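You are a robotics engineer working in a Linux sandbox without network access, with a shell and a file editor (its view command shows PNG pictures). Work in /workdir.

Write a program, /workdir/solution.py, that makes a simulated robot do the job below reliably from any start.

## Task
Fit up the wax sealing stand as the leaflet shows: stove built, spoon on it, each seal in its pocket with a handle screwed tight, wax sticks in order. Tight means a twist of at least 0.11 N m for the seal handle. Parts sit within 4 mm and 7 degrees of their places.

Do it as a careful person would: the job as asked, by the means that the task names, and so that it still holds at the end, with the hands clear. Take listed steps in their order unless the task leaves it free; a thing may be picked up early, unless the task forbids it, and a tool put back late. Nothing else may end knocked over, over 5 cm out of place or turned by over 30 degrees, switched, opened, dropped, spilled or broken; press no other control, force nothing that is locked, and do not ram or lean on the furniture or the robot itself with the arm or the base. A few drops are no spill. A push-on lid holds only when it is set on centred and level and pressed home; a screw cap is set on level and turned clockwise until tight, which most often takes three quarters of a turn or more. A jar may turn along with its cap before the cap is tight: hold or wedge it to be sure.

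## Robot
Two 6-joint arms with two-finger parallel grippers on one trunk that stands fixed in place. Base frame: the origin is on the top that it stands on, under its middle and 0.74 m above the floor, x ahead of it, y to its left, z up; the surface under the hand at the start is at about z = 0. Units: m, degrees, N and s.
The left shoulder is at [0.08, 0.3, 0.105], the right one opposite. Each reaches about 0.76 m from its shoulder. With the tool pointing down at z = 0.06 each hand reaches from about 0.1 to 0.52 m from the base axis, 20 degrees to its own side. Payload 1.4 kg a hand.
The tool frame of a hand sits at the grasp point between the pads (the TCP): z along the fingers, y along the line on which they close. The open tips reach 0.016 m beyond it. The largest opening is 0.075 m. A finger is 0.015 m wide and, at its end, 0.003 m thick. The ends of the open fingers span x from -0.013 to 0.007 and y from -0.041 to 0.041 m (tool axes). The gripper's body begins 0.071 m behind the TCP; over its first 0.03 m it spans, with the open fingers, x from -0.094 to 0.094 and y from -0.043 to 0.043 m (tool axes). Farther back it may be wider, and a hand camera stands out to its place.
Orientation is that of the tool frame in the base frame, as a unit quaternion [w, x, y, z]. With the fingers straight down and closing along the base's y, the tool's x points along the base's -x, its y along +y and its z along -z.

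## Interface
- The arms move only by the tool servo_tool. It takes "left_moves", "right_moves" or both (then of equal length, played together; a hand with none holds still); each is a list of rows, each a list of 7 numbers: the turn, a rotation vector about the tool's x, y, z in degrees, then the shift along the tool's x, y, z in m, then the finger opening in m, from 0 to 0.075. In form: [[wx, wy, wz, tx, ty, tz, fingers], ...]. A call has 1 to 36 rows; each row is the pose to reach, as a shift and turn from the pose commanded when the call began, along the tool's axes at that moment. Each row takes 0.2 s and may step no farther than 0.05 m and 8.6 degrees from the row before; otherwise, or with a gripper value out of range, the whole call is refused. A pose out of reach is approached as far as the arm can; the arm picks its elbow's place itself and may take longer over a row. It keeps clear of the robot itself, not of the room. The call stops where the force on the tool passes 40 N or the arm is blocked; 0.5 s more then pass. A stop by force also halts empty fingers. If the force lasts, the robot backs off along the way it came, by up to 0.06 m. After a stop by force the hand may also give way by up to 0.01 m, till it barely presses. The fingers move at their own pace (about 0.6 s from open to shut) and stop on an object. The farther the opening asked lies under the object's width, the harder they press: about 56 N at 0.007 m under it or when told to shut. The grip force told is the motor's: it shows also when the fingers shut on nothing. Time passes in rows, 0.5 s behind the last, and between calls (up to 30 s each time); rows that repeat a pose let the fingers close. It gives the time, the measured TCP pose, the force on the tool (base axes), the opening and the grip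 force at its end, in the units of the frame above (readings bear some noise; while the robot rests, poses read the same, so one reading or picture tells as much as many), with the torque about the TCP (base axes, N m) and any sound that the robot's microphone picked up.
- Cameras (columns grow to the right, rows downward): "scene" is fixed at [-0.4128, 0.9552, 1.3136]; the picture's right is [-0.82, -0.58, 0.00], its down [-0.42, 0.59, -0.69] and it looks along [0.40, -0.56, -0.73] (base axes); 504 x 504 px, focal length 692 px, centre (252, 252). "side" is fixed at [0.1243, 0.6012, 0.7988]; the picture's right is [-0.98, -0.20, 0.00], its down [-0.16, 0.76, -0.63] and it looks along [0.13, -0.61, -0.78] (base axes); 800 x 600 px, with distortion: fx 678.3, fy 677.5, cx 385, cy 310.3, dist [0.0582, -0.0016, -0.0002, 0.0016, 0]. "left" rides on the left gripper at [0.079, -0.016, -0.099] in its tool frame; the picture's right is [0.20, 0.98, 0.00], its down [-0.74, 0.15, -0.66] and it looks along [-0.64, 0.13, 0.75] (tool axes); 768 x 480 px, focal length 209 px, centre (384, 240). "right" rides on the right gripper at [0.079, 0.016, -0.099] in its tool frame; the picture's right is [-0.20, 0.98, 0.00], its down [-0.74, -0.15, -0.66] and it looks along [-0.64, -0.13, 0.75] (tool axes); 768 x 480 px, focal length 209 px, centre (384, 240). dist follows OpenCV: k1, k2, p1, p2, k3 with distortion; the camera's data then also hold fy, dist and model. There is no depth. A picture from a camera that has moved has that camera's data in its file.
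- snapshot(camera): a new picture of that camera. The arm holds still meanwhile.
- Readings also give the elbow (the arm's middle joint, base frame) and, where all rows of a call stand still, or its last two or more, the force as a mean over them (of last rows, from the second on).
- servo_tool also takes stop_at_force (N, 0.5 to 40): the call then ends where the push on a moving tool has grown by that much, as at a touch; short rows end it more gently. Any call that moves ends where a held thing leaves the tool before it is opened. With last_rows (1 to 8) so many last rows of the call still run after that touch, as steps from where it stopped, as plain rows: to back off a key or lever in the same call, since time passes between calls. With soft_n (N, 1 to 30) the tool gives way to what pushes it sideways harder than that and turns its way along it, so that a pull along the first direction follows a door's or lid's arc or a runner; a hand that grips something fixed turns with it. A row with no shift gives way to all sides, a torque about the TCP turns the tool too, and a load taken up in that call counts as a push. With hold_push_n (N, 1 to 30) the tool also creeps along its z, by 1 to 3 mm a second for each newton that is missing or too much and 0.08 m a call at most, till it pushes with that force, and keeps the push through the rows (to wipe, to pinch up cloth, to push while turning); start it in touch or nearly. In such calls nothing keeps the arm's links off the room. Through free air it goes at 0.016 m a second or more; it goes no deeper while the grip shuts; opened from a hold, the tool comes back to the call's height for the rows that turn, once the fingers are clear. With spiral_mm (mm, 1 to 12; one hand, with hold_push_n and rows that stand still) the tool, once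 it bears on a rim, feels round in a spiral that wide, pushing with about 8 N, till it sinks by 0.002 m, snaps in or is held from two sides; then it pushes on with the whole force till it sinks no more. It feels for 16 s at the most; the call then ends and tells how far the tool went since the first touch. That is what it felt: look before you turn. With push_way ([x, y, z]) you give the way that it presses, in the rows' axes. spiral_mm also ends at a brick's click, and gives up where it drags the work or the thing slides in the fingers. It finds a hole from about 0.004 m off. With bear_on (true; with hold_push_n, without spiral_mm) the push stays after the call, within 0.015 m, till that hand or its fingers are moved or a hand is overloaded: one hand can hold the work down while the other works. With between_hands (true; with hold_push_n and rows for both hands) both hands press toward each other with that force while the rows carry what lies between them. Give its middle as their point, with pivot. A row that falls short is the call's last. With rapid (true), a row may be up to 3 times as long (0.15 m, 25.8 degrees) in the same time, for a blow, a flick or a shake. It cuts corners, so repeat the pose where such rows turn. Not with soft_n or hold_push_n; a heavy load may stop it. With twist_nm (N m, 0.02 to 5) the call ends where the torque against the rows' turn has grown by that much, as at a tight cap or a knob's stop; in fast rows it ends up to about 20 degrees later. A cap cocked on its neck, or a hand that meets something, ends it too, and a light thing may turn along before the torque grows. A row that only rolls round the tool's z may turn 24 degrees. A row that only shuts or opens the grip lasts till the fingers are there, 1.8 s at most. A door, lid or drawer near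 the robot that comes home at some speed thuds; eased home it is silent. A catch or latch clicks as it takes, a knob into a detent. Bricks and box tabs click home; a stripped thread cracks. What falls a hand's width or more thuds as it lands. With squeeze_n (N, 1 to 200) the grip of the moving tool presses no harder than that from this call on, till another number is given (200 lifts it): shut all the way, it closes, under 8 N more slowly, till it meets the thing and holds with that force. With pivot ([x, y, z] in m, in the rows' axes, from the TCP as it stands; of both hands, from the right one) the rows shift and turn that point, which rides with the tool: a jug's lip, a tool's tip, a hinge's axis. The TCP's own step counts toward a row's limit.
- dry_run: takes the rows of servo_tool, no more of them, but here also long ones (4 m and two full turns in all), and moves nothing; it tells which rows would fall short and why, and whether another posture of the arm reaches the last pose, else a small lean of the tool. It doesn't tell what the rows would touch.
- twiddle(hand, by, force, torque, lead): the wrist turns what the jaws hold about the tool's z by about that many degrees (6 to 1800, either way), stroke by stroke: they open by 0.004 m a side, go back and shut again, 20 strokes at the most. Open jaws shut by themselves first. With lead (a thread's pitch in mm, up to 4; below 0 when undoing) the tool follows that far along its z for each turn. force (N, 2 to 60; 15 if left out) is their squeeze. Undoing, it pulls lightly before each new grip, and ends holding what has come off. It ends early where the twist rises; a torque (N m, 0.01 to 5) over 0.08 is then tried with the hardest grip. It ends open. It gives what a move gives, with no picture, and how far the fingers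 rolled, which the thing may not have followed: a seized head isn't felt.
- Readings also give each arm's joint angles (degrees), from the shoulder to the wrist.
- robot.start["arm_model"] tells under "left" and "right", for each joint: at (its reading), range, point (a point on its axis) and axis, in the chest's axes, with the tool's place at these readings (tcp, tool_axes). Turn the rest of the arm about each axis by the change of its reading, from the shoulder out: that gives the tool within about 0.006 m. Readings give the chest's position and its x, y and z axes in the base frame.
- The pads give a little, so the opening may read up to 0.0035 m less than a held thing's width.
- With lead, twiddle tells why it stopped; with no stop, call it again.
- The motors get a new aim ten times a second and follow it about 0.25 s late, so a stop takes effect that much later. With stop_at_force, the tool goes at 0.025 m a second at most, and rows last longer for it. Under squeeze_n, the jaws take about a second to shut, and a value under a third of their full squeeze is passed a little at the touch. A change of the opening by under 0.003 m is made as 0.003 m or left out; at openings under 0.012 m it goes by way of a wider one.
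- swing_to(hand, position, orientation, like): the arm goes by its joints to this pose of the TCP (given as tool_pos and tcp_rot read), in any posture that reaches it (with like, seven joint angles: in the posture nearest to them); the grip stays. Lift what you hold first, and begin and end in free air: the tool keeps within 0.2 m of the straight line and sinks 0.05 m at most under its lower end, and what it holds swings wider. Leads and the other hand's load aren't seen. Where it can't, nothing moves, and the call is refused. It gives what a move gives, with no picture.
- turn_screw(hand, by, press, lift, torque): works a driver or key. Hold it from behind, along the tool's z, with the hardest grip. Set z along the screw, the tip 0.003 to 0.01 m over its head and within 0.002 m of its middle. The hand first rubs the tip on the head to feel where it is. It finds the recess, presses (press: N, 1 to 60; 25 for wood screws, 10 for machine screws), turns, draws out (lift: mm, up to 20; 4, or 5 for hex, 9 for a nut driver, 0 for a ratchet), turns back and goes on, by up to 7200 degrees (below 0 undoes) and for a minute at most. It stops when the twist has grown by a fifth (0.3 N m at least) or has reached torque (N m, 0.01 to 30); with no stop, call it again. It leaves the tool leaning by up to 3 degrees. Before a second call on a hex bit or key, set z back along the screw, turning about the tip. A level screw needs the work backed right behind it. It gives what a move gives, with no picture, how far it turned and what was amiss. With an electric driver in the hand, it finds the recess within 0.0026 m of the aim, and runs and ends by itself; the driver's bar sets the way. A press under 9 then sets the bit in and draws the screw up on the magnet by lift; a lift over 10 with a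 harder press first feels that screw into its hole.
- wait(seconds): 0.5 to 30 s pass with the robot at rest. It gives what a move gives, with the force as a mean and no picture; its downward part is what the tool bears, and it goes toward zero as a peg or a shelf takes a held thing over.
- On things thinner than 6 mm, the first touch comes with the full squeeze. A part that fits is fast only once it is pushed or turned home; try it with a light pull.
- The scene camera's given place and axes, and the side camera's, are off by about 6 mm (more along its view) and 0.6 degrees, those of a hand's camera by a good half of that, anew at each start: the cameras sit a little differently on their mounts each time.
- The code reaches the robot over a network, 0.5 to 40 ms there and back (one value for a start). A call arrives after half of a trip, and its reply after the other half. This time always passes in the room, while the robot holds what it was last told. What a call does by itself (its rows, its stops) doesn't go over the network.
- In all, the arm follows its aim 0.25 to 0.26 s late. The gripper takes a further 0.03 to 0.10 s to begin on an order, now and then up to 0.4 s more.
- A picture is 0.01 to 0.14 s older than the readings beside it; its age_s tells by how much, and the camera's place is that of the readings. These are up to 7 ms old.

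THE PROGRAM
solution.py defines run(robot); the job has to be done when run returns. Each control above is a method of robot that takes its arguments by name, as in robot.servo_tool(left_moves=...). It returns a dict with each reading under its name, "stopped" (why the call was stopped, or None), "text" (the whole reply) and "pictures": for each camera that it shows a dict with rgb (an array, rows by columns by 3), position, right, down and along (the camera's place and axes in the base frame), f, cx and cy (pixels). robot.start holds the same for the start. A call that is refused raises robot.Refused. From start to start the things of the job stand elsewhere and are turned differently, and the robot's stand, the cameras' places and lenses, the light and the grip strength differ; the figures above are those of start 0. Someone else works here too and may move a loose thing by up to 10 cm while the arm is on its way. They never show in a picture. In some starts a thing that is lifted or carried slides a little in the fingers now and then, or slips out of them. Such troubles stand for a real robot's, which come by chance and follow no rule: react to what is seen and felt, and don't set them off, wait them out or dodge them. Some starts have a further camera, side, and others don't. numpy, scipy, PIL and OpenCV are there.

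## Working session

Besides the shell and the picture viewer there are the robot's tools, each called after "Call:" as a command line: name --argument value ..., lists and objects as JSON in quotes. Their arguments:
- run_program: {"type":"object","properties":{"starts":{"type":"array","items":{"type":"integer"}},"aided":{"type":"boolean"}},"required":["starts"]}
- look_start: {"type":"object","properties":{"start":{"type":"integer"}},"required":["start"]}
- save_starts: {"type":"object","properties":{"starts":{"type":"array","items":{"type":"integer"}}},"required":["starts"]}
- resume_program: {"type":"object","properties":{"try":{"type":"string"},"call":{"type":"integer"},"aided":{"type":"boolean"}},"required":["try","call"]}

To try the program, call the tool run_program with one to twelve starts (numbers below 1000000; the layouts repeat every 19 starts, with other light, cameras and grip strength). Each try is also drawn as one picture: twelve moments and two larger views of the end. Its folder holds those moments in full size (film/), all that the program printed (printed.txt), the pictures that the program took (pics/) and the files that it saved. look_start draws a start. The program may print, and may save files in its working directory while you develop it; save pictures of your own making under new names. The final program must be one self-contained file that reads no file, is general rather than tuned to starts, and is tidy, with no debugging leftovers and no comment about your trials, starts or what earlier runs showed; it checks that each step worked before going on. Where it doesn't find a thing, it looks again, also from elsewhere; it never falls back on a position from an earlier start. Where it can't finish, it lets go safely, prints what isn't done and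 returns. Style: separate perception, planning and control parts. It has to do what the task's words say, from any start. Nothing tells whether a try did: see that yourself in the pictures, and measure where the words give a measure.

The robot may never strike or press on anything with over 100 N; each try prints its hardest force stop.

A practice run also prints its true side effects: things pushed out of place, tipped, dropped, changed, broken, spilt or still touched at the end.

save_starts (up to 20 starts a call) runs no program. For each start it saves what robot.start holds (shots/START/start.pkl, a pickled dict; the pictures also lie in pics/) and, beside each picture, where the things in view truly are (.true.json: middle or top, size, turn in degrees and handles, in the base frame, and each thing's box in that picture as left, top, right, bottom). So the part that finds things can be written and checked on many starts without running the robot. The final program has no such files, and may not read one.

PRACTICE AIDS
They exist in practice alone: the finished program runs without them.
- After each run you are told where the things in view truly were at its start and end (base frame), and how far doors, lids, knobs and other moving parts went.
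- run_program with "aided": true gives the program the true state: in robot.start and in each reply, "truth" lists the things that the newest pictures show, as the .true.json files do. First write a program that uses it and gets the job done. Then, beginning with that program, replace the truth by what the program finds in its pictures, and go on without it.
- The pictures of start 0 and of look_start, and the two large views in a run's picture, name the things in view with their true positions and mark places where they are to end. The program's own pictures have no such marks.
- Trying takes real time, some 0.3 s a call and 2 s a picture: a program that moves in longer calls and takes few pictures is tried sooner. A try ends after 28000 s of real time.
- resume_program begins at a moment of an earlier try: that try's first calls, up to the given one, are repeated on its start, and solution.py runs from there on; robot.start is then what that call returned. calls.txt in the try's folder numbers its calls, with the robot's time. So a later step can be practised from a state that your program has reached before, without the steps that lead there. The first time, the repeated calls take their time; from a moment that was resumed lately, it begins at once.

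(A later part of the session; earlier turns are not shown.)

Call:
run_program --starts '[2024,2025,2026,2027,2028,2029,2030,2031,2032,2033,2034,2035]'

```text
start 2024: the program ran to its end; ended at 1334 s after 686 calls; force stops 0; side effects: none; picture: runs/032_start2024/film.png
truly, at the start (base frame, m): tea light middle [0.3, 0.31, 0.016], turned 28.0 degrees; stove leg middle [0.377, 0.19, 0.044], turned -90.0 degrees; stove leg middle [0.422, 0.19, 0.044], turned -90.0 degrees; stove leg middle [0.467, 0.19, 0.044], turned -90.0 degrees; stove plate middle [0.169, -0.06, 0.01], turned 143.0 degrees; melting spoon middle [0.186, 0.163, 0.013], turned 42.0 degrees; square seal middle [0.325, -0.227, 0.023], turned -40.0 degrees; hexagon seal middle [0.463, -0.18, 0.023], turned -165.0 degrees; oval seal middle [0.303, -0.151, 0.023], turned 73.0 degrees; sealing wax stick middle [0.418, 0.255, 0.054], turned -90.0 degrees; sealing wax stick middle [0.467, 0.255, 0.054], turned -90.0 degrees; sealing wax stick middle [0.377, 0.255, 0.054], turned -90.0 degrees; seal handle middle [0.354, -0.336, 0.02], turned -57.0 degrees; seal handle middle [0.461, -0.31, 0.02], turned 28.0 degrees; seal handle middle [0.515, -0.334, 0.018], turned -40.0 degrees; sealing stand middle [0.407, -0.01, 0.051], turned -90.0 degrees
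truly, at the end (base frame, m): tea light middle [0.431, 0.031, 0.04], turned -20.0 degrees; stove leg middle [0.454, 0.044, 0.054], turned -101.0 degrees; stove leg middle [0.431, 0.004, 0.054], turned -121.0 degrees; stove leg middle [0.408, 0.044, 0.054], turned -138.0 degrees; stove plate middle [0.437, 0.035, 0.085], turned 30.0 degrees; melting spoon middle [0.43, 0.074, 0.088], turned -90.0 degrees; square seal middle [0.442, -0.049, 0.045], turned -2.0 degrees; hexagon seal middle [0.443, -0.115, 0.045], turned -153.0 degrees; oval seal middle [0.374, -0.083, 0.045], turned 87.0 degrees; sealing wax stick middle [0.361, 0.103, 0.064], turned -90.0 degrees; sealing wax stick middle [0.361, 0.063, 0.064], turned -90.0 degrees; sealing wax stick middle [0.361, 0.023, 0.064], turned -180.0 degrees; seal handle middle [0.442, -0.049, 0.085], turned -131.0 degrees; seal handle middle [0.443, -0.115, 0.085], turned 149.0 degrees; seal handle middle [0.374, -0.083, 0.085], turned -144.0 degrees; sealing stand middle [0.406, -0.009, 0.051], turned -90.0 degrees
Trouble: the seal handle is not where it was.
The stand is fitted up.

start 2025: the program ran to its end; ended at 1484 s after 708 calls; force stops 0; side effects: none; picture: runs/032_start2025/film.png
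truly, at the start (base frame, m): tea light middle [0.289, 0.201, 0.016], turned -69.0 degrees; stove leg middle [0.377, 0.19, 0.044], turned -90.0 degrees; stove leg middle [0.422, 0.19, 0.044], turned -90.0 degrees; stove leg middle [0.467, 0.19, 0.044], turned -90.0 degrees; stove plate middle [0.257, -0.31, 0.013], turned 133.0 degrees; melting spoon middle [0.17, 0.091, 0.011], turned 135.0 degrees; square seal middle [0.407, -0.21, 0.023], turned -90.0 degrees; hexagon seal middle [0.455, -0.199, 0.023], turned 61.0 degrees; oval seal middle [0.315, -0.221, 0.023], turned 165.0 degrees; sealing wax stick middle [0.422, 0.255, 0.054], turned -90.0 degrees; sealing wax stick middle [0.467, 0.255, 0.054], turned -90.0 degrees; sealing wax stick middle [0.377, 0.255, 0.054], turned -90.0 degrees; seal handle middle [0.37, -0.363, 0.02], turned 10.0 degrees; seal handle middle [0.466, -0.373, 0.02], turned 34.0 degrees; seal handle middle [0.509, -0.325, 0.018], turned -74.0 degrees; sealing stand middle [0.407, -0.01, 0.051], turned -90.0 degrees
truly, at the end (base frame, m): tea light middle [0.431, 0.03, 0.04], turned -84.0 degrees; stove leg middle [0.455, 0.043, 0.054], turned -107.0 degrees; stove leg middle [0.432, 0.004, 0.054], turned -102.0 degrees; stove leg middle [0.409, 0.043, 0.054], turned -117.0 degrees; stove plate middle [0.426, 0.034, 0.085], turned 150.0 degrees; melting spoon middle [0.431, 0.072, 0.088], turned -90.0 degrees; square seal middle [0.443, -0.05, 0.045], turned -92.0 degrees; hexagon seal middle [0.443, -0.116, 0.045], turned 87.0 degrees; oval seal middle [0.375, -0.083, 0.045], turned -93.0 degrees; sealing wax stick middle [0.363, 0.102, 0.064], turned -90.0 degrees; sealing wax stick middle [0.363, 0.062, 0.064], turned -90.0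 degrees; sealing wax stick middle [0.363, 0.022, 0.064], turned -90.0 degrees; seal handle middle [0.443, -0.05, 0.085], turned -176.0 degrees; seal handle middle [0.375, -0.083, 0.085], turned -179.0 degrees; seal handle middle [0.443, -0.116, 0.085], turned -102.0 degrees; sealing stand middle [0.407, -0.01, 0.051], turned -90.0 degrees
The stand is fitted up.

start 2026: the program ran to its end; ended at 1443 s after 712 calls; force stops 0; side effects: none; picture: runs/032_start2026/film.png
truly, at the start (base frame, m): tea light middle [0.23, 0.063, 0.016], turned 25.0 degrees; stove leg middle [0.327, 0.09, 0.044], turned -90.0 degrees; stove leg middle [0.372, 0.09, 0.044], turned -90.0 degrees; stove leg middle [0.417, 0.09, 0.044], turned -90.0 degrees; stove plate middle [0.123, 0.011, 0.011], turned -161.0 degrees; melting spoon middle [0.17, 0.17, 0.016], turned 65.0 degrees; square seal middle [0.325, -0.277, 0.023], turned -177.0 degrees; hexagon seal middle [0.417, -0.31, 0.023], turned -90.0 degrees; oval seal middle [0.274, -0.298, 0.023], turned -155.0 degrees; sealing wax stick middle [0.372, 0.155, 0.054], turned -90.0 degrees; sealing wax stick middle [0.417, 0.155, 0.054], turned -90.0 degrees; sealing wax stick middle [0.327, 0.155, 0.054], turned -90.0 degrees; seal handle middle [0.344, -0.37, 0.021], turned -152.0 degrees; seal handle middle [0.346, -0.451, 0.021], turned 7.0 degrees; seal handle middle [0.47, -0.359, 0.015], turned -136.0 degrees; sealing stand middle [0.357, -0.11, 0.051], turned -90.0 degrees
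truly, at the end (base frame, m): tea light middle [0.382, -0.069, 0.04], turned -3.0 degrees; stove leg middle [0.405, -0.057, 0.054], turned -115.0 degrees; stove leg middle [0.382, -0.096, 0.054], turned -110.0 degrees; stove leg middle [0.359, -0.057, 0.054], turned -125.0 degrees; stove plate middle [0.387, -0.067, 0.085], turned 30.0 degrees; melting spoon middle [0.381, -0.027, 0.088], turned -90.0 degrees; square seal middle [0.393, -0.15, 0.045], turned 178.0 degrees; hexagon seal middle [0.393, -0.216, 0.045], turned -93.0 degrees; oval seal middle [0.325, -0.183, 0.045], turned -93.0 degrees; sealing wax stick middle [0.312, 0.002, 0.064], turned 180.0 degrees; sealing wax stick middle [0.313, -0.038, 0.064], turned 179.0 degrees; sealing wax stick middle [0.313, -0.078, 0.064], turned 180.0 degrees; seal handle middle [0.393, -0.216, 0.085], turned -159.0 degrees; seal handle middle [0.393, -0.15, 0.085], turned -114.0 degrees; seal handle middle [0.325, -0.183, 0.085], turned -178.0 degrees; sealing stand middle [0.357, -0.11, 0.051], turned -90.0 degrees
Trouble: the seal handle is not where it was.
The stand is fitted up.

start 2027: the program ran to its end; ended at 1177 s after 599 calls; force stops 0; side effects: none; picture: runs/032_start2027/film.png
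truly, at the start (base frame, m): tea light middle [0.161, 0.051, 0.016], turned 42.0 degrees; stove leg middle [0.327, 0.14, 0.044], turned -90.0 degrees; stove leg middle [0.372, 0.14, 0.044], turned -90.0 degrees; stove leg middle [0.417, 0.14, 0.044], turned -90.0 degrees; stove plate middle [0.235, -0.193, 0.013], turned -126.0 degrees; melting spoon middle [0.209, -0.028, 0.016], turned 167.0 degrees; square seal middle [0.453, -0.151, 0.023], turned -14.0 degrees; hexagon seal middle [0.453, -0.215, 0.023], turned -77.0 degrees; oval seal middle [0.297, -0.26, 0.023], turned 0.0 degrees; sealing wax stick middle [0.372, 0.205, 0.054], turned -90.0 degrees; sealing wax stick middle [0.417, 0.205, 0.054], turned -90.0 degrees; sealing wax stick middle [0.327, 0.205, 0.054], turned -90.0 degrees; seal handle middle [0.463, -0.418, 0.018], turned -1.0 degrees; seal handle middle [0.344, -0.379, 0.02], turned 10.0 degrees; seal handle middle [0.391, -0.367, 0.02], turned -37.0 degrees; wax sealing stand leaflet middle [0.578, -0.111, 0.133], turned -90.0 degrees
truly, at the end (base frame, m): tea light middle [0.38, -0.019, 0.04], turned 66.0 degrees; stove leg middle [0.403, -0.005, 0.054], turned -103.0 degrees; stove leg middle [0.38, -0.045, 0.054], turned -103.0 degrees; stove leg middle [0.357, -0.006, 0.054], turned -130.0 degrees; stove plate middle [0.38, -0.026, 0.085], turned -90.0 degrees; melting spoon middle [0.38, 0.023, 0.088], turned -90.0 degrees; square seal middle [0.392, -0.099, 0.045], turned -1.0 degrees; hexagon seal middle [0.392, -0.165, 0.045], turned -93.0 degrees; oval seal middle [0.324, -0.132, 0.045], turned 88.0 degrees; sealing wax stick middle [0.31, 0.053, 0.064], turned -90.0 degrees; sealing wax stick middle [0.31, 0.013, 0.064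], turned -179.0 degrees; sealing wax stick middle [0.311, -0.027, 0.064], turned -180.0 degrees; seal handle middle [0.392, -0.099, 0.085], turned -179.0 degrees; seal handle middle [0.324, -0.132, 0.085], turned -180.0 degrees; seal handle middle [0.392, -0.165, 0.085], turned -115.0 degrees; sealing stand middle [0.355, -0.059, 0.051], turned -89.0 degrees
The stand is fitted up.

start 2028: the program ran to its end; ended at 1267 s after 675 calls; force stops 0; side effects: none; picture: runs/032_start2028/film.png
truly, at the start (base frame, m): tea light middle [0.176, 0.056, 0.014], turned 31.0 degrees; stove leg middle [0.377, 0.14, 0.044], turned -90.0 degrees; stove leg middle [0.422, 0.14, 0.044], turned -90.0 degrees; stove leg middle [0.467, 0.14, 0.044], turned -90.0 degrees; stove plate middle [0.245, -0.291, 0.013], turned -123.0 degrees; melting spoon middle [0.173, -0.123, 0.007], turned -94.0 degrees; square seal middle [0.325, -0.267, 0.023], turned -104.0 degrees; hexagon seal middle [0.298, -0.219, 0.023], turned -88.0 degrees; oval seal middle [0.481, -0.283, 0.023], turned 63.0 degrees; sealing wax stick middle [0.422, 0.205, 0.054], turned -90.0 degrees; sealing wax stick middle [0.467, 0.205, 0.054], turned -90.0 degrees; sealing wax stick middle [0.377, 0.205, 0.054], turned -90.0 degrees; seal handle middle [0.315, -0.363, 0.02], turned -158.0 degrees; seal handle middle [0.312, -0.421, 0.02], turned -79.0 degrees; seal handle middle [0.467, -0.391, 0.02], turned -63.0 degrees; sealing stand middle [0.407, -0.06, 0.051], turned -90.0 degrees
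truly, at the end (base frame, m): tea light middle [0.432, -0.02, 0.04], turned 134.0 degrees; stove leg middle [0.455, -0.007, 0.054], turned -103.0 degrees; stove leg middle [0.432, -0.047, 0.054], turned -115.0 degrees; stove leg middle [0.409, -0.006, 0.054], turned -146.0 degrees; stove plate middle [0.431, -0.027, 0.085], turned -90.0 degrees; melting spoon middle [0.431, 0.022, 0.088], turned -91.0 degrees; square seal middle [0.443, -0.1, 0.045], turned -92.0 degrees; hexagon seal middle [0.442, -0.166, 0.045], turned -93.0 degrees; oval seal middle [0.374, -0.133, 0.045], turned 87.0 degrees; sealing wax stick middle [0.362, 0.052, 0.064], turned -90.0 degrees; sealing wax stick middle [0.362, 0.013, 0.064], turned -180.0 degrees; sealing wax stick middle [0.362, -0.028, 0.064], turned 180.0 degrees; seal handle middle [0.443, -0.1, 0.085], turned 79.0 degrees; seal handle middle [0.442, -0.166, 0.085], turned -160.0 degrees; seal handle middle [0.374, -0.133, 0.085], turned -116.0 degrees; sealing stand middle [0.407, -0.06, 0.051], turned -90.0 degrees
The stand is fitted up.

start 2029: the program ran to its end; ended at 1272 s after 636 calls; force stops 0; side effects: none; picture: runs/032_start2029/film.png
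truly, at the start (base frame, m): tea light middle [0.207, 0.138, 0.016], turned -79.0 degrees; stove leg middle [0.377, 0.14, 0.044], turned -90.0 degrees; stove leg middle [0.422, 0.14, 0.044], turned -90.0 degrees; stove leg middle [0.467, 0.14, 0.044], turned -90.0 degrees; stove plate middle [0.261, -0.386, 0.013], turned -177.0 degrees; melting spoon middle [0.24, 0.002, 0.016], turned 161.0 degrees; square seal middle [0.312, -0.141, 0.023], turned -101.0 degrees; hexagon seal middle [0.467, -0.26, 0.023], turned -90.0 degrees; oval seal middle [0.294, -0.259, 0.023], turned -22.0 degrees; sealing wax stick middle [0.422, 0.205, 0.054], turned -90.0 degrees; sealing wax stick middle [0.467, 0.205, 0.054], turned -90.0 degrees; sealing wax stick middle [0.377, 0.205, 0.054], turned -90.0 degrees; seal handle middle [0.394, -0.31, 0.02], turned -113.0 degrees; seal handle middle [0.483, -0.397, 0.02], turned -43.0 degrees; seal handle middle [0.502, -0.325, 0.018], turned 15.0 degrees; sealing stand middle [0.407, -0.06, 0.051], turned -90.0 degrees
truly, at the end (base frame, m): tea light middle [0.431, -0.019, 0.04], turned -111.0 degrees; stove leg middle [0.455, -0.006, 0.054], turned -93.0 degrees; stove leg middle [0.432, -0.046, 0.054], turned -115.0 degrees; stove leg middle [0.409, -0.007, 0.054], turned -125.0 degrees; stove plate middle [0.425, -0.017, 0.085], turned 150.0 degrees; melting spoon middle [0.43, 0.022, 0.088], turned -90.0 degrees; square seal middle [0.443, -0.1, 0.045], turned -92.0 degrees; hexagon seal middle [0.443, -0.166, 0.045], turned -93.0 degrees; oval seal middle [0.375, -0.133, 0.045], turned -93.0 degrees; sealing wax stick middle [0.362, 0.052, 0.064], turned -89.0 degrees; sealing wax stick middle [0.362, 0.012, 0.064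], turned -90.0 degrees; sealing wax stick middle [0.362, -0.028, 0.064], turned -180.0 degrees; seal handle middle [0.375, -0.133, 0.085], turned -117.0 degrees; seal handle middle [0.443, -0.166, 0.085], turned -146.0 degrees; seal handle middle [0.443, -0.1, 0.085], turned -83.0 degrees; sealing stand middle [0.407, -0.06, 0.051], turned -90.0 degrees
The stand is fitted up.

start 2030: the program ran to its end; ended at 1355 s after 657 calls; force stops 0; side effects: none; picture: runs/032_start2030/film.png
truly, at the start (base frame, m): tea light middle [0.246, 0.29, 0.016], turned -81.0 degrees; stove leg middle [0.327, 0.19, 0.044], turned -90.0 degrees; stove leg middle [0.372, 0.19, 0.044], turned -90.0 degrees; stove leg middle [0.417, 0.19, 0.044], turned -90.0 degrees; stove plate middle [0.247, -0.251, 0.013], turned -41.0 degrees; melting spoon middle [0.213, 0.028, 0.016], turned 44.0 degrees; square seal middle [0.353, -0.192, 0.023], turned 14.0 degrees; hexagon seal middle [0.441, -0.231, 0.023], turned 70.0 degrees; oval seal middle [0.249, -0.138, 0.023], turned 46.0 degrees; sealing wax stick middle [0.372, 0.255, 0.054], turned -90.0 degrees; sealing wax stick middle [0.417, 0.255, 0.054], turned -90.0 degrees; sealing wax stick middle [0.327, 0.255, 0.054], turned -90.0 degrees; seal handle middle [0.385, -0.328, 0.02], turned -156.0 degrees; seal handle middle [0.342, -0.242, 0.02], turned -73.0 degrees; seal handle middle [0.31, -0.364, 0.02], turned -99.0 degrees; sealing stand middle [0.357, -0.01, 0.051], turned -90.0 degrees
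truly, at the end (base frame, m): tea light middle [0.382, 0.03, 0.04], turned -82.0 degrees; stove leg middle [0.405, 0.043, 0.054], turned -100.0 degrees; stove leg middle [0.382, 0.004, 0.054], turned -120.0 degrees; stove leg middle [0.359, 0.043, 0.054], turned -134.0 degrees; stove plate middle [0.381, 0.023, 0.085], turned -90.0 degrees; melting spoon middle [0.381, 0.073, 0.088], turned -90.0 degrees; square seal middle [0.393, -0.05, 0.045], turned -2.0 degrees; hexagon seal middle [0.393, -0.116, 0.045], turned 87.0 degrees; oval seal middle [0.325, -0.083, 0.045], turned 87.0 degrees; sealing wax stick middle [0.313, 0.103, 0.064], turned -90.0 degrees; sealing wax stick middle [0.313, 0.062, 0.064], turned -90.0 degrees; sealing wax stick middle [0.313, 0.022, 0.064], turned -180.0 degrees; seal handle middle [0.325, -0.083, 0.085], turned -113.0 degrees; seal handle middle [0.393, -0.116, 0.085], turned -115.0 degrees; seal handle middle [0.393, -0.05, 0.085], turned -160.0 degrees; sealing stand middle [0.357, -0.01, 0.051], turned -90.0 degrees
Trouble: the oval seal is not where it was.
The stand is fitted up.

start 2031: the program ran to its end; ended at 1220 s after 631 calls; force stops 0; side effects: none; picture: runs/032_start2031/film.png
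truly, at the start (base frame, m): tea light middle [0.146, 0.167, 0.016], turned -29.0 degrees; stove leg middle [0.327, 0.19, 0.044], turned -90.0 degrees; stove leg middle [0.372, 0.19, 0.044], turned -90.0 degrees; stove leg middle [0.417, 0.19, 0.044], turned -90.0 degrees; stove plate middle [0.206, 0.029, 0.013], turned -35.0 degrees; melting spoon middle [0.233, 0.147, 0.016], turned 113.0 degrees; square seal middle [0.295, -0.185, 0.023], turned -61.0 degrees; hexagon seal middle [0.453, -0.215, 0.023], turned -90.0 degrees; oval seal middle [0.244, -0.147, 0.023], turned 129.0 degrees; sealing wax stick middle [0.372, 0.255, 0.054], turned -90.0 degrees; sealing wax stick middle [0.417, 0.255, 0.054], turned -90.0 degrees; sealing wax stick middle [0.327, 0.255, 0.054], turned -90.0 degrees; seal handle middle [0.256, -0.285, 0.02], turned -128.0 degrees; seal handle middle [0.428, -0.379, 0.02], turned -74.0 degrees; seal handle middle [0.346, -0.259, 0.02], turned 52.0 degrees; sealing stand middle [0.357, -0.01, 0.051], turned -90.0 degrees
truly, at the end (base frame, m): tea light middle [0.38, 0.031, 0.04], turned -49.0 degrees; stove leg middle [0.403, 0.044, 0.054], turned -92.0 degrees; stove leg middle [0.381, 0.004, 0.054], turned -115.0 degrees; stove leg middle [0.358, 0.044, 0.054], turned -136.0 degrees; stove plate middle [0.386, 0.035, 0.085], turned 30.0 degrees; melting spoon middle [0.379, 0.074, 0.088], turned -89.0 degrees; square seal middle [0.392, -0.049, 0.045], turned -92.0 degrees; hexagon seal middle [0.393, -0.115, 0.045], turned -93.0 degrees; oval seal middle [0.324, -0.082, 0.045], turned 88.0 degrees; sealing wax stick middle [0.311, 0.103, 0.064], turned -89.0 degrees; sealing wax stick middle [0.311, 0.063, 0.064], turned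 -90.0 degrees; sealing wax stick middle [0.311, 0.023, 0.064], turned -180.0 degrees; seal handle middle [0.392, -0.049, 0.085], turned -88.0 degrees; seal handle middle [0.324, -0.082, 0.085], turned 136.0 degrees; seal handle middle [0.393, -0.115, 0.085], turned 170.0 degrees; sealing stand middle [0.356, -0.009, 0.051], turned -90.0 degrees
The stand is fitted up.

start 2032: the program ran to its end; ended at 1244 s after 673 calls; force stops 0; side effects: none; picture: runs/032_start2032/film.png
truly, at the start (base frame, m): tea light middle [0.184, 0.077, 0.016], turned 176.0 degrees; stove leg middle [0.377, 0.24, 0.044], turned -90.0 degrees; stove leg middle [0.422, 0.24, 0.044], turned -90.0 degrees; stove leg middle [0.467, 0.24, 0.044], turned -90.0 degrees; stove plate middle [0.282, 0.004, 0.013], turned -77.0 degrees; melting spoon middle [0.191, 0.244, 0.012], turned -167.0 degrees; square seal middle [0.308, -0.094, 0.023], turned 3.0 degrees; hexagon seal middle [0.448, -0.163, 0.023], turned -76.0 degrees; oval seal middle [0.322, -0.139, 0.023], turned -81.0 degrees; sealing wax stick middle [0.422, 0.305, 0.054], turned -90.0 degrees; sealing wax stick middle [0.467, 0.305, 0.054], turned -90.0 degrees; sealing wax stick middle [0.377, 0.305, 0.054], turned -90.0 degrees; seal handle middle [0.405, -0.332, 0.018], turned -92.0 degrees; seal handle middle [0.402, -0.265, 0.02], turned -6.0 degrees; seal handle middle [0.333, -0.291, 0.02], turned 29.0 degrees; sealing stand middle [0.407, 0.04, 0.051], turned -90.0 degrees
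truly, at the end (base frame, m): tea light middle [0.431, 0.081, 0.04], turned -157.0 degrees; stove leg middle [0.454, 0.094, 0.054], turned -113.0 degrees; stove leg middle [0.431, 0.054, 0.054], turned -119.0 degrees; stove leg middle [0.408, 0.094, 0.054], turned -117.0 degrees; stove plate middle [0.431, 0.074, 0.085], turned -90.0 degrees; melting spoon middle [0.431, 0.122, 0.088], turned -90.0 degrees; square seal middle [0.442, 0.0, 0.045], turned -2.0 degrees; hexagon seal middle [0.443, -0.066, 0.045], turned -93.0 degrees; oval seal middle [0.374, -0.033, 0.045], turned -93.0 degrees; sealing wax stick middle [0.362, 0.152, 0.064], turned -90.0 degrees; sealing wax stick middle [0.362, 0.112, 0.064], turned -90.0 degrees; sealing wax stick middle [0.362, 0.072, 0.064], turned -90.0 degrees; seal handle middle [0.375, -0.033, 0.085], turned -127.0 degrees; seal handle middle [0.443, -0.066, 0.085], turned -127.0 degrees; seal handle middle [0.442, 0.0, 0.085], turned -113.0 degrees; blue work board middle [0.347, 0.04, 0.013], turned -90.0 degrees
Trouble: stopped in row 5 (left hand): the held thing left the tool; the commanded pose is now the measured one.
The stand is fitted up.

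start 2033: the program ran to its end; ended at 1492 s after 768 calls; force stops 0; side effects: none; picture: runs/032_start2033/film.png
truly, at the start (base frame, m): tea light middle [0.249, 0.32, 0.016], turned -78.0 degrees; stove leg middle [0.327, 0.19, 0.044], turned -90.0 degrees; stove leg middle [0.372, 0.19, 0.044], turned -90.0 degrees; stove leg middle [0.417, 0.19, 0.044], turned -90.0 degrees; stove plate middle [0.158, 0.071, 0.013], turned -123.0 degrees; melting spoon middle [0.125, -0.116, 0.011], turned -111.0 degrees; square seal middle [0.294, -0.182, 0.023], turned 8.0 degrees; hexagon seal middle [0.448, -0.206, 0.023], turned 130.0 degrees; oval seal middle [0.285, -0.228, 0.023], turned 86.0 degrees; sealing wax stick middle [0.372, 0.255, 0.054], turned -90.0 degrees; sealing wax stick middle [0.417, 0.255, 0.054], turned -90.0 degrees; sealing wax stick middle [0.327, 0.255, 0.054], turned -90.0 degrees; seal handle middle [0.424, -0.344, 0.02], turned 30.0 degrees; seal handle middle [0.47, -0.294, 0.016], turned -48.0 degrees; seal handle middle [0.265, -0.371, 0.02], turned -54.0 degrees; sealing stand middle [0.357, -0.01, 0.051], turned -90.0 degrees
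truly, at the end (base frame, m): tea light middle [0.381, 0.03, 0.04], turned -88.0 degrees; stove leg middle [0.404, 0.043, 0.054], turned -99.0 degrees; stove leg middle [0.381, 0.004, 0.054], turned -125.0 degrees; stove leg middle [0.359, 0.043, 0.054], turned -113.0 degrees; stove plate middle [0.381, 0.024, 0.085], turned -90.0 degrees; melting spoon middle [0.38, 0.073, 0.088], turned -90.0 degrees; square seal middle [0.392, -0.05, 0.045], turned -2.0 degrees; hexagon seal middle [0.392, -0.116, 0.045], turned 147.0 degrees; oval seal middle [0.324, -0.083, 0.045], turned 87.0 degrees; sealing wax stick middle [0.312, 0.102, 0.064], turned -90.0 degrees; sealing wax stick middle [0.312, 0.062, 0.064], turned -91.0 degrees; sealing wax stick middle [0.312, 0.022, 0.064], turned -91.0 degrees; seal handle middle [0.392, -0.116, 0.085], turned -165.0 degrees; seal handle middle [0.324, -0.083, 0.085], turned -180.0 degrees; seal handle middle [0.392, -0.05, 0.085], turned 126.0 degrees; sealing stand middle [0.356, -0.01, 0.051], turned -90.0 degrees
Trouble: the tea light is not where it was.
Trouble: the melting spoon is not where it was.
The stand is fitted up.

start 2034: the program ran to its end; ended at 1300 s after 680 calls; force stops 0; side effects: none; picture: runs/032_start2034/film.png
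truly, at the start (base frame, m): tea light middle [0.244, 0.298, 0.016], turned 16.0 degrees; stove leg middle [0.377, 0.24, 0.044], turned -90.0 degrees; stove leg middle [0.422, 0.24, 0.044], turned -90.0 degrees; stove leg middle [0.467, 0.24, 0.044], turned -90.0 degrees; stove plate middle [0.169, 0.055, 0.011], turned -57.0 degrees; melting spoon middle [0.286, 0.18, 0.016], turned 105.0 degrees; square seal middle [0.492, -0.175, 0.023], turned -112.0 degrees; hexagon seal middle [0.357, -0.14, 0.023], turned -150.0 degrees; oval seal middle [0.309, -0.152, 0.023], turned 70.0 degrees; sealing wax stick middle [0.422, 0.305, 0.054], turned -90.0 degrees; sealing wax stick middle [0.467, 0.305, 0.054], turned -90.0 degrees; sealing wax stick middle [0.377, 0.305, 0.054], turned -90.0 degrees; seal handle middle [0.398, -0.285, 0.021], turned -71.0 degrees; seal handle middle [0.366, -0.186, 0.021], turned 148.0 degrees; seal handle middle [0.324, -0.204, 0.021], turned -70.0 degrees; sealing stand middle [0.407, 0.04, 0.051], turned -90.0 degrees
truly, at the end (base frame, m): tea light middle [0.432, 0.081, 0.04], turned -59.0 degrees; stove leg middle [0.455, 0.093, 0.054], turned -114.0 degrees; stove leg middle [0.432, 0.053, 0.054], turned -107.0 degrees; stove leg middle [0.409, 0.093, 0.054], turned -114.0 degrees; stove plate middle [0.438, 0.084, 0.085], turned 30.0 degrees; melting spoon middle [0.432, 0.123, 0.088], turned -90.0 degrees; square seal middle [0.443, 0.0, 0.045], turned -92.0 degrees; hexagon seal middle [0.443, -0.066, 0.045], turned -153.0 degrees; oval seal middle [0.375, -0.033, 0.045], turned 87.0 degrees; sealing wax stick middle [0.363, 0.152, 0.064], turned -91.0 degrees; sealing wax stick middle [0.363, 0.112, 0.064], turned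 -90.0 degrees; sealing wax stick middle [0.363, 0.072, 0.064], turned -90.0 degrees; seal handle middle [0.443, 0.0, 0.085], turned -112.0 degrees; seal handle middle [0.443, -0.066, 0.085], turned -161.0 degrees; seal handle middle [0.375, -0.033, 0.085], turned -128.0 degrees; blue work board middle [0.347, 0.04, 0.013], turned -90.0 degrees
Trouble: the seal handle is not where it was.
The stand is fitted up.

start 2035: the program ran to its end; ended at 1371 s after 709 calls; force stops 0; side effects: none; picture: runs/032_start2035/film.png
truly, at the start (base frame, m): tea light middle [0.281, 0.291, 0.016], turned -112.0 degrees; stove leg middle [0.377, 0.24, 0.044], turned -90.0 degrees; stove leg middle [0.422, 0.24, 0.044], turned -90.0 degrees; stove leg middle [0.467, 0.24, 0.044], turned -90.0 degrees; stove plate middle [0.271, -0.162, 0.013], turned -65.0 degrees; melting spoon middle [0.199, 0.233, 0.015], turned 65.0 degrees; square seal middle [0.475, -0.136, 0.023], turned 170.0 degrees; hexagon seal middle [0.293, -0.081, 0.023], turned 64.0 degrees; oval seal middle [0.351, -0.143, 0.023], turned -19.0 degrees; sealing wax stick middle [0.422, 0.305, 0.054], turned -90.0 degrees; sealing wax stick middle [0.467, 0.305, 0.054], turned -90.0 degrees; sealing wax stick middle [0.377, 0.305, 0.054], turned -90.0 degrees; seal handle middle [0.396, -0.266, 0.02], turned 25.0 degrees; seal handle middle [0.323, -0.289, 0.02], turned -52.0 degrees; seal handle middle [0.368, -0.2, 0.02], turned 5.0 degrees; sealing stand middle [0.407, 0.04, 0.051], turned -90.0 degrees
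truly, at the end (base frame, m): tea light middle [0.431, 0.08, 0.04], turned -108.0 degrees; stove leg middle [0.453, 0.093, 0.054], turned -105.0 degrees; stove leg middle [0.43, 0.054, 0.054], turned -111.0 degrees; stove leg middle [0.408, 0.094, 0.054], turned -122.0 degrees; stove plate middle [0.43, 0.074, 0.085], turned -90.0 degrees; melting spoon middle [0.429, 0.122, 0.088], turned -90.0 degrees; square seal middle [0.441, 0.0, 0.045], turned 178.0 degrees; hexagon seal middle [0.441, -0.066, 0.045], turned 27.0 degrees; oval seal middle [0.373, -0.033, 0.045], turned -93.0 degrees; sealing wax stick middle [0.361, 0.152, 0.064], turned -91.0 degrees; sealing wax stick middle [0.361, 0.113, 0.064], turned -90.0 degrees; sealing wax stick middle [0.361, 0.072, 0.064], turned -91.0 degrees; seal handle middle [0.441, 0.0, 0.085], turned -161.0 degrees; seal handle middle [0.373, -0.033, 0.085], turned -115.0 degrees; seal handle middle [0.441, -0.066, 0.085], turned 177.0 degrees; blue work board middle [0.347, 0.04, 0.013], turned -90.0 degrees
Trouble: the hexagon seal is not where it was.
The stand is fitted up.
```

```bash
cd /workdir && ls runs/032_start2024 && ls runs/032_start2024/film && for s in 2024 2025 2026 2027 2028 2029 2030 2031 2032 2033 2034 2035; do echo "== $s"; cat runs/032_start$s/printed.txt | cut -c1-200; done; cmp solution.py final.py && echo same
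```

```text
calls.txt
film
film.png
pics
printed.txt
solution.py
00_0s.png
01_41s.png
02_77s.png
03_159s.png
04_224s.png
05_331s.png
06_416s.png
07_588s.png
08_822s.png
09_1083s.png
10_1201s.png
11_1334s.png
== 2024
Trouble: the seal handle is not where it was.
The stand is fitted up.
== 2025
The stand is fitted up.
== 2026
Trouble: the seal handle is not where it was.
The stand is fitted up.
== 2027
The stand is fitted up.
== 2028
The stand is fitted up.
== 2029
The stand is fitted up.
== 2030
Trouble: the oval seal is not where it was.
The stand is fitted up.
== 2031
The stand is fitted up.
== 2032
Trouble: stopped in row 5 (left hand): the held thing left the tool; the commanded pose is now the measured one.
The stand is fitted up.
== 2033
Trouble: the tea light is not where it was.
Trouble: the melting spoon is not where it was.
The stand is fitted up.
== 2034
Trouble: the seal handle is not where it was.
The stand is fitted up.
== 2035
Trouble: the hexagon seal is not where it was.
The stand is fitted up.
same
```

View /workdir/runs/032_start2032/film.png

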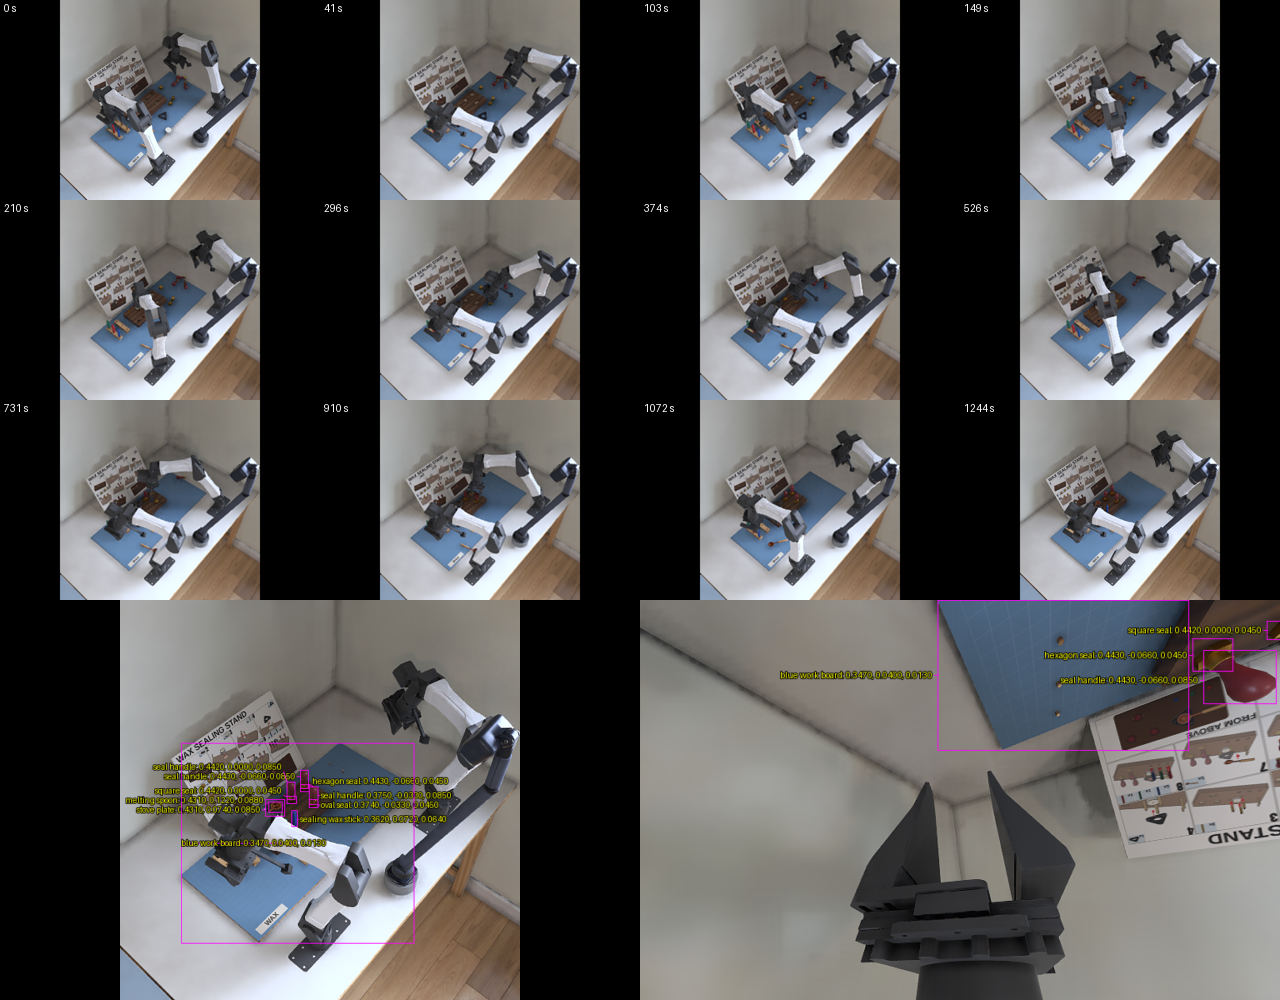

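```bash
cd /workdir && for s in 2024 2032; do ls runs/032_start$s/pics | grep png | tail -6; done; grep -n -i "left the tool" runs/032_start20*/calls.txt | cut -c1-250; head -3 runs/032_start2032/calls.txt | cut -c1-250; cat tmp/sheet.py
```

```text
726_left.png
728_left.png
730_left.png
732_left.png
734_left.png
737_right.png
716_left.png
718_left.png
720_left.png
722_left.png
724_left.png
726_left.png
1 2.4 s servo_tool
2 4.7 s servo_tool
3 7.8 s servo_tool
import sys,glob,cv2,numpy as np
run=sys.argv[1];a,b=int(sys.argv[2]),int(sys.argv[3]);st=int(sys.argv[4]) if len(sys.argv)>4 else 1
F=sorted(glob.glob(f'/workdir/runs/{run}/pics/*.png'),key=lambda f:int(f.split('/')[-1].split('_')[0]))
F=[f for f in F if a<=int(f.split('/')[-1].split('_')[0])<=b][::st][:20]
ims=[]
for f in F:
    im=cv2.resize(cv2.imread(f)[:330,130:640],(340,220),interpolation=cv2.INTER_AREA);cv2.putText(im,f.split('/')[-1][:-4],(3,14),0,.5,(0,255,255),1);ims.append(im)
while len(ims)%4: ims.append(0*ims[0])
cv2.imwrite('/workdir/tmp/v.png',np.vstack([np.hstack(ims[i:i+4]) for i in range(0,len(ims),4)]))
```

```bash
cd /workdir && sed -n '/^class Job/,$p' solution.py | head -420
```

```text
class Job:
    MOST_FAILURES, MOST_TROUBLES = 8, 30  # at one seat in a round, and in all

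    def __init__(self, robot):
        self.scene = Scene()
        self.worker = Worker(robot, self.scene)
        self.upset = None  # where trouble came up that is not yet cleared
        self.failures, self.troubles = Counter(), 0

    def is_done(self, seat):
        part = self.scene.occupant(seat)
        return part is not None and (part.tight or not seat.thread)

    def next_seat(self):
        return next((seat for seat in SEATS if not self.is_done(seat) and self.failures[seat] < self.MOST_FAILURES
                     and all(map(self.scene.occupant, seat.covers))), None)

    def take_stock(self):
        pictures = self.worker.survey(self.scene.ground(0.05), 0.31, 1, self.worker.get_bearings(), 3)
        self.scene.place_leaflet(pictures)
        Finder(self.scene, pictures).find(self.scene.parts)

    def at_hand(self, kind):
        """The loose parts of a kind; they are sought if none is known."""
        parts = [part for part in self.scene.parts if part.kind is kind and not part.seat]
        if all(part.pose is None for part in parts):
            self.worker.seek(parts)
        if all(part.pose is None for part in parts):
            raise Impasse(f'no {kind.name} is to be found')
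        return [part for part in parts if part.pose is not None]

    def plan(self, seat):
        """The part that goes to a seat most easily, and the plan for it. One is staged first if that is far easier."""
        def cheapest(planner):
            plans = {part: planner(self.worker.arms, kind, part.pose, targets, reliefs[part]) for part in reliefs}
            options = [(plan.cost, part, plan) for part, plan in plans.items() if plan]
            return min(options, key=itemgetter(0), default=(np.inf, None, None))

        kind = seat.kind
        for stagings in range(3):
            targets = self.scene.stand @ seat.pose @ kind.symmetry
            reliefs = {part: Relief(self.scene.bodies([part])) for part in self.at_hand(kind)}
            direct = cheapest(plan_move)
            cost, part, plan = cheapest(plan_staging) if direct[0] > 6 and stagings < 2 else direct
            if cost + 2 >= direct[0]:
                break
            self.worker.pick(part, plan)
            self.worker.set_down(plan.arm, plan.target)
        if direct[2] is None:
            self.dislodge(list(reliefs))
            raise Impasse(f'there is no way to take the {kind.name} to its place')
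        return direct[1:]

    def dislodge(self, parts):
        """Look again at some parts that cannot be taken, and push one that is hemmed in out into the open."""
        self.worker.review(parts)
        for part in parts:
            relief = Relief(self.scene.bodies([part]))
            if part.pose is not None and (plan := plan_shove(self.worker.arms, part.kind, part.pose, relief)):
                return self.worker.shove(part, *plan)

    def fill(self, seat):
        """Bring a loose part to a seat, and screw it down if the seat has a thread."""
        if not self.scene.occupant(seat) and not any(self.scene.accept(part, seat) for part in self.at_hand(seat.kind)):
            part, plan = self.plan(seat)
            turn = inv(self.scene.stand @ seat.pose) @ plan.target
            self.worker.pick(part, plan)
            self.worker.place(plan.arm, seat, turn)
        if not self.is_done(seat):
            self.worker.tighten(self.scene.occupant(seat))

    def attempt(self, action, *arguments):
        """Try an action, after clearing up any earlier trouble; returns the trouble that it ran into, if any."""
        try:
            if self.upset is not None:
                self.worker.recover(self.upset)
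                self.upset = None
            action(*arguments)
        except Trouble as trouble:
            print(f'Trouble: {trouble}.')
            self.troubles += 1
            arm = self.worker.arms[0]
            arm.kinematics.shun(arm.joints, 0.6)
            self.upset = arm.tool[:3, 3] if self.upset is None else self.upset
            return trouble

    def build(self):
        """Fill the seats; then inspect the stand, and do again what is amiss."""
        for _ in range(3):
            while self.troubles < self.MOST_TROUBLES and (seat := self.next_seat()):
                if trouble := self.attempt(self.fill, seat):
                    self.failures[seat] += 3 if isinstance(trouble, Impasse) else 1
            self.failures.clear()
            if not self.attempt(self.worker.review, self.scene.parts) and not self.next_seat():
                break

    def persist(self, action, *arguments):
        """Try an action till it goes through, three times at most; returns whether it did."""
        return any(not self.attempt(action, *arguments) for _ in range(3))

    def do(self):
        if self.persist(self.take_stock):
            self.persist(self.worker.seek, self.scene.parts)
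            self.scene.unseen = []
            self.build()
        self.persist(self.worker.withdraw)
        undone = [seat.kind.name for seat in SEATS if not self.is_done(seat)]
        print(f'Not done: {", ".join(undone)}.' if undone else 'The stand is fitted up.')


def run(robot):
    Job(robot).do()
```

```bash
cd /workdir && cat > tmp/ends.py <<'E'
import glob,cv2,numpy as np
ims=[]
for s in range(2024,2036):
    F=sorted(glob.glob(f'/workdir/runs/032_start{s}/pics/*_left.png'),key=lambda f:int(f.split('/')[-1].split('_')[0]))
    f=F[-2]
    im=cv2.resize(cv2.imread(f)[:260,190:600],(492,312),interpolation=cv2.INTER_CUBIC)
    cv2.putText(im,f'{s} '+f.split('/')[-1][:-4],(3,14),0,.5,(0,255,255),1);ims.append(im)
cv2.imwrite('/workdir/tmp/v.png',np.vstack([np.hstack(ims[i:i+3]) for i in range(0,12,3)]))
E
./py tmp/ends.py; sed -n '/    def tighten/,/^class Job/p' solution.py | head -150; grep -n "TIGHT\|twist" solution.py
```

```text
    def tighten(self, handle):
        """Screw a handle down stroke by stroke till one meets the twist; squeeze harder if the pads slip early."""
        arm, arc = plan_strokes(self.arms, self.scene.pose(handle), Relief(self.scene.bodies([handle])))
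        if arm is None:
            raise Impasse('no arm can turn the handle')
        self.use(arm)
        opening = arm.fingers = 0.026 + 2 * STROKE_ROOM
        arm.travel(backed(self.scene.pose(handle) @ arc[0], 0.02))
        arm.look()
        arm.settle(lambda: self.scene.pose(handle) @ arc[0], 0.0025)
        bulb, bottom = carry(inv(arc[0]), 0.055 * Z), handle.seat.pose[2, 3] - handle.seat.thread
        share, turned_by, twist, firm, free = (len(arc) - 1) / STROKE_STEPS, 0, 0, 0, []
        while turned_by < 6 and firm < 6 and twist < self.TWIST:
            if turned_by:
                arm.follow(arm.path_of(self.scene.pose(handle) @ arc[-2::-1]))
                arm.look()
            arm.grip(0, self.SCREW_SQUEEZE * 1.2 ** max(firm - 1, 0))
            if not 0.021 < arm.opening < 0.028:
                raise Trouble('the handle is not gripped as planned')
            arm.press([(tool, -self.PUSH * Z) for tool in self.scene.pose(handle) @ arc], bulb)
            twist = arm.moment[2] - np.median(free or 0)
            firm = firm + 1 if twist > self.TWIST / 2 else 0
            free += [arm.moment[2]] * (not firm)
            arm.grip(opening)
            self.scene.landmarks.doubt_stand(0.0003)
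            turned_by, handle.pose[2, 3] = turned_by + share, max(bottom, handle.pose[2, 3] - share * THREAD_PITCH)
        beside = arm.look()
        self.back_off(arm)
        self.scene.track(handle, [beside, arm.look()])
        handle.tight = twist >= self.TWIST and handle.seat is not None and handle.pose[2, 3] < bottom + 0.0025
        if not handle.tight:
            raise Trouble('the handle does not screw down tight')


# ================================================================================================= the job's steps

class Job:
2035:    TWIST = 0.17  # N m over the free twist: a handle is tight, with a margin for the reading
2342:        """Screw a handle down stroke by stroke till one meets the twist; squeeze harder if the pads slip early."""
2352:        share, turned_by, twist, firm, free = (len(arc) - 1) / STROKE_STEPS, 0, 0, 0, []
2353:        while turned_by < 6 and firm < 6 and twist < self.TWIST:
2361:            twist = arm.moment[2] - np.median(free or 0)
2362:            firm = firm + 1 if twist > self.TWIST / 2 else 0
2370:        handle.tight = twist >= self.TWIST and handle.seat is not None and handle.pose[2, 3] < bottom + 0.0025
```

View /workdir/tmp/v.png

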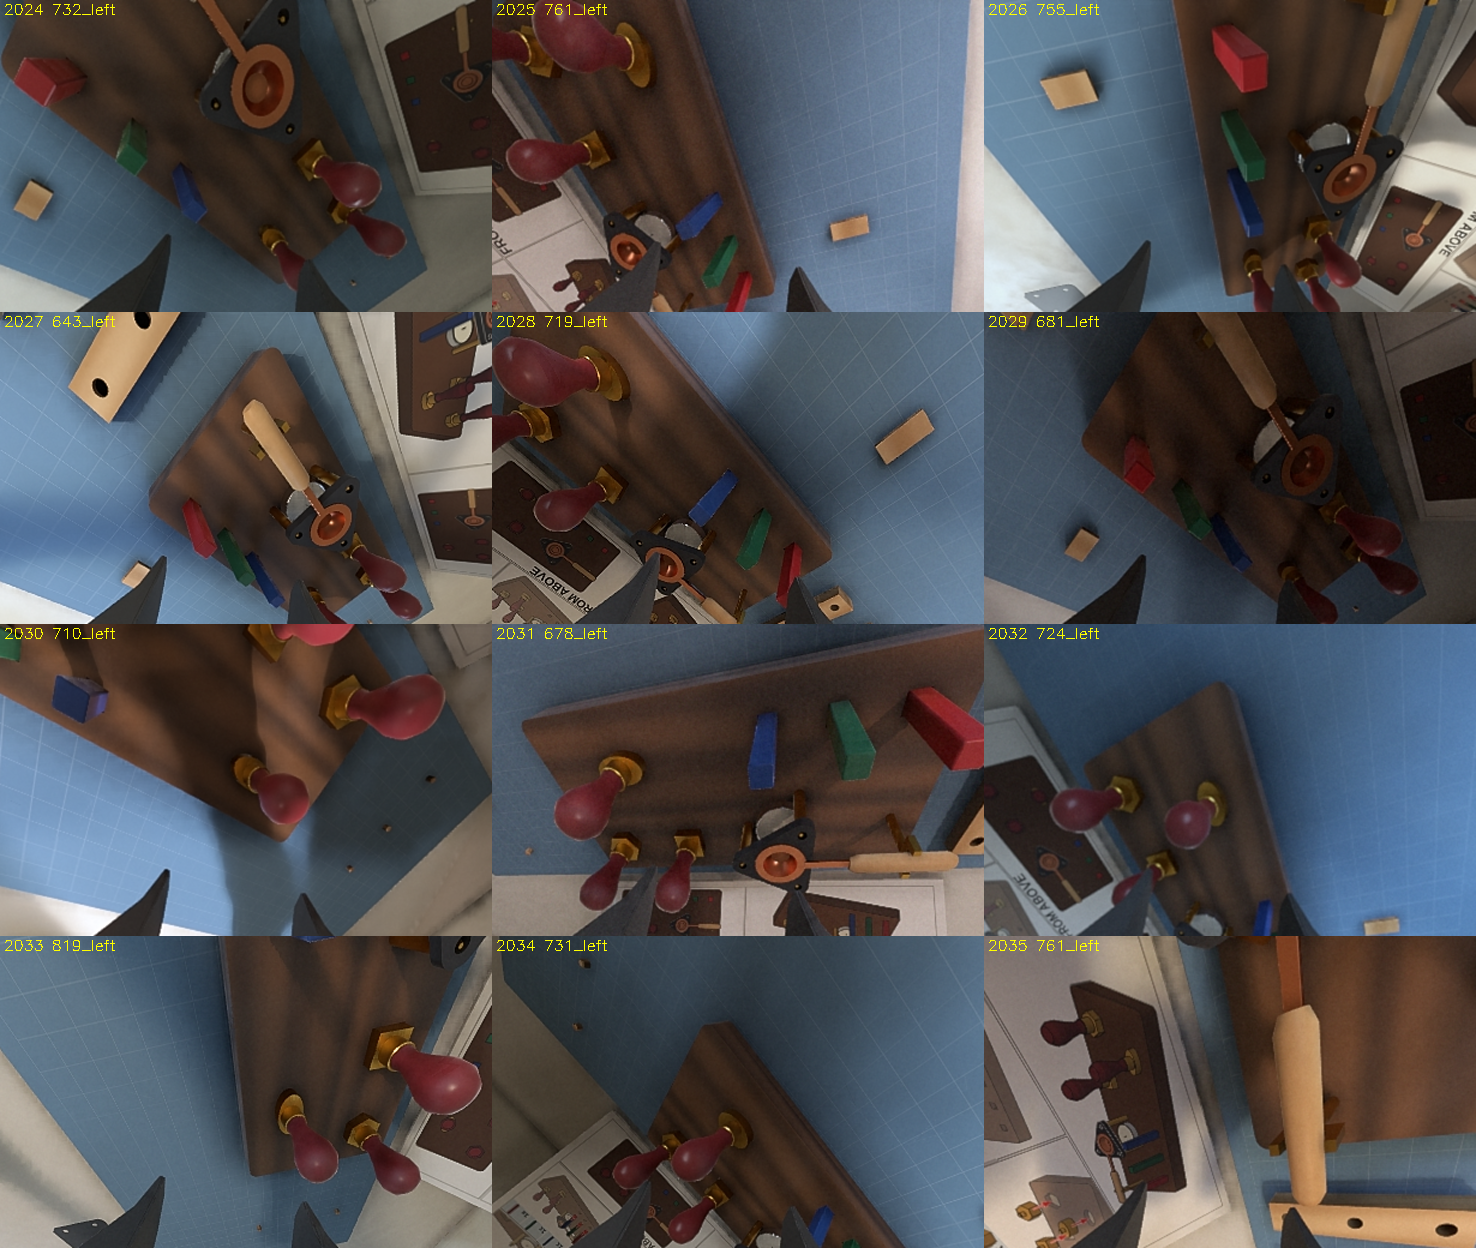

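```bash
cd /workdir && cat > tmp/ends.py <<'E'
import glob,cv2,numpy as np
rows=[]
for s in (2030,2032,2033,2034,2035):
    F=sorted(glob.glob(f'/workdir/runs/032_start{s}/pics/*_left.png'),key=lambda f:int(f.split('/')[-1].split('_')[0]))
    ims=[]
    for f in (F[-1],F[-3],F[-4],F[-5]):
        im=cv2.resize(cv2.imread(f)[:300,150:630],(384,240),interpolation=cv2.INTER_AREA)
        cv2.putText(im,f'{s} '+f.split('/')[-1][:-4],(3,14),0,.5,(0,255,255),1);ims.append(im)
    rows.append(np.hstack(ims))
cv2.imwrite('/workdir/tmp/w.png',np.vstack(rows))
E
./py tmp/ends.py; ls runs/032_start2032/pics | grep png | wc -l; ls runs/032_start2032/pics | grep left.png | cut -d_ -f1 | tr '\n' ' '; sed -n 1,5p runs/032_start2032/calls.txt; awk '{print NF}' runs/032_start2032/calls.txt | sort | uniq -c
```

```text
256
000 005 007 010 012 039 041 044 048 051 055 059 062 067 071 073 076 078 081 084 086 089 091 093 096 099 101 103 106 108 111 113 116 118 120 123 126 128 130 132 136 138 140 142 145 148 150 152 155 157 159 161 164 167 169 171 173 181 183 186 188 190 192 194 197 200 202 204 206 209 212 214 321 323 329 334 340 345 351 356 362 367 373 378 383 386 572 575 578 581 584 589 594 599 602 605 607 610 612 614 616 619 623 625 627 629 631 633 636 638 640 642 644 647 650 652 654 656 659 661 663 665 667 669 671 674 676 678 680 682 685 687 689 691 693 695 697 701 703 705 707 709 711 713 716 718 720 722 724 726 1 2.4 s servo_tool
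2 4.7 s servo_tool
3 7.8 s servo_tool
4 7.8 s snapshot
5 11.2 s servo_tool
    673 4
```

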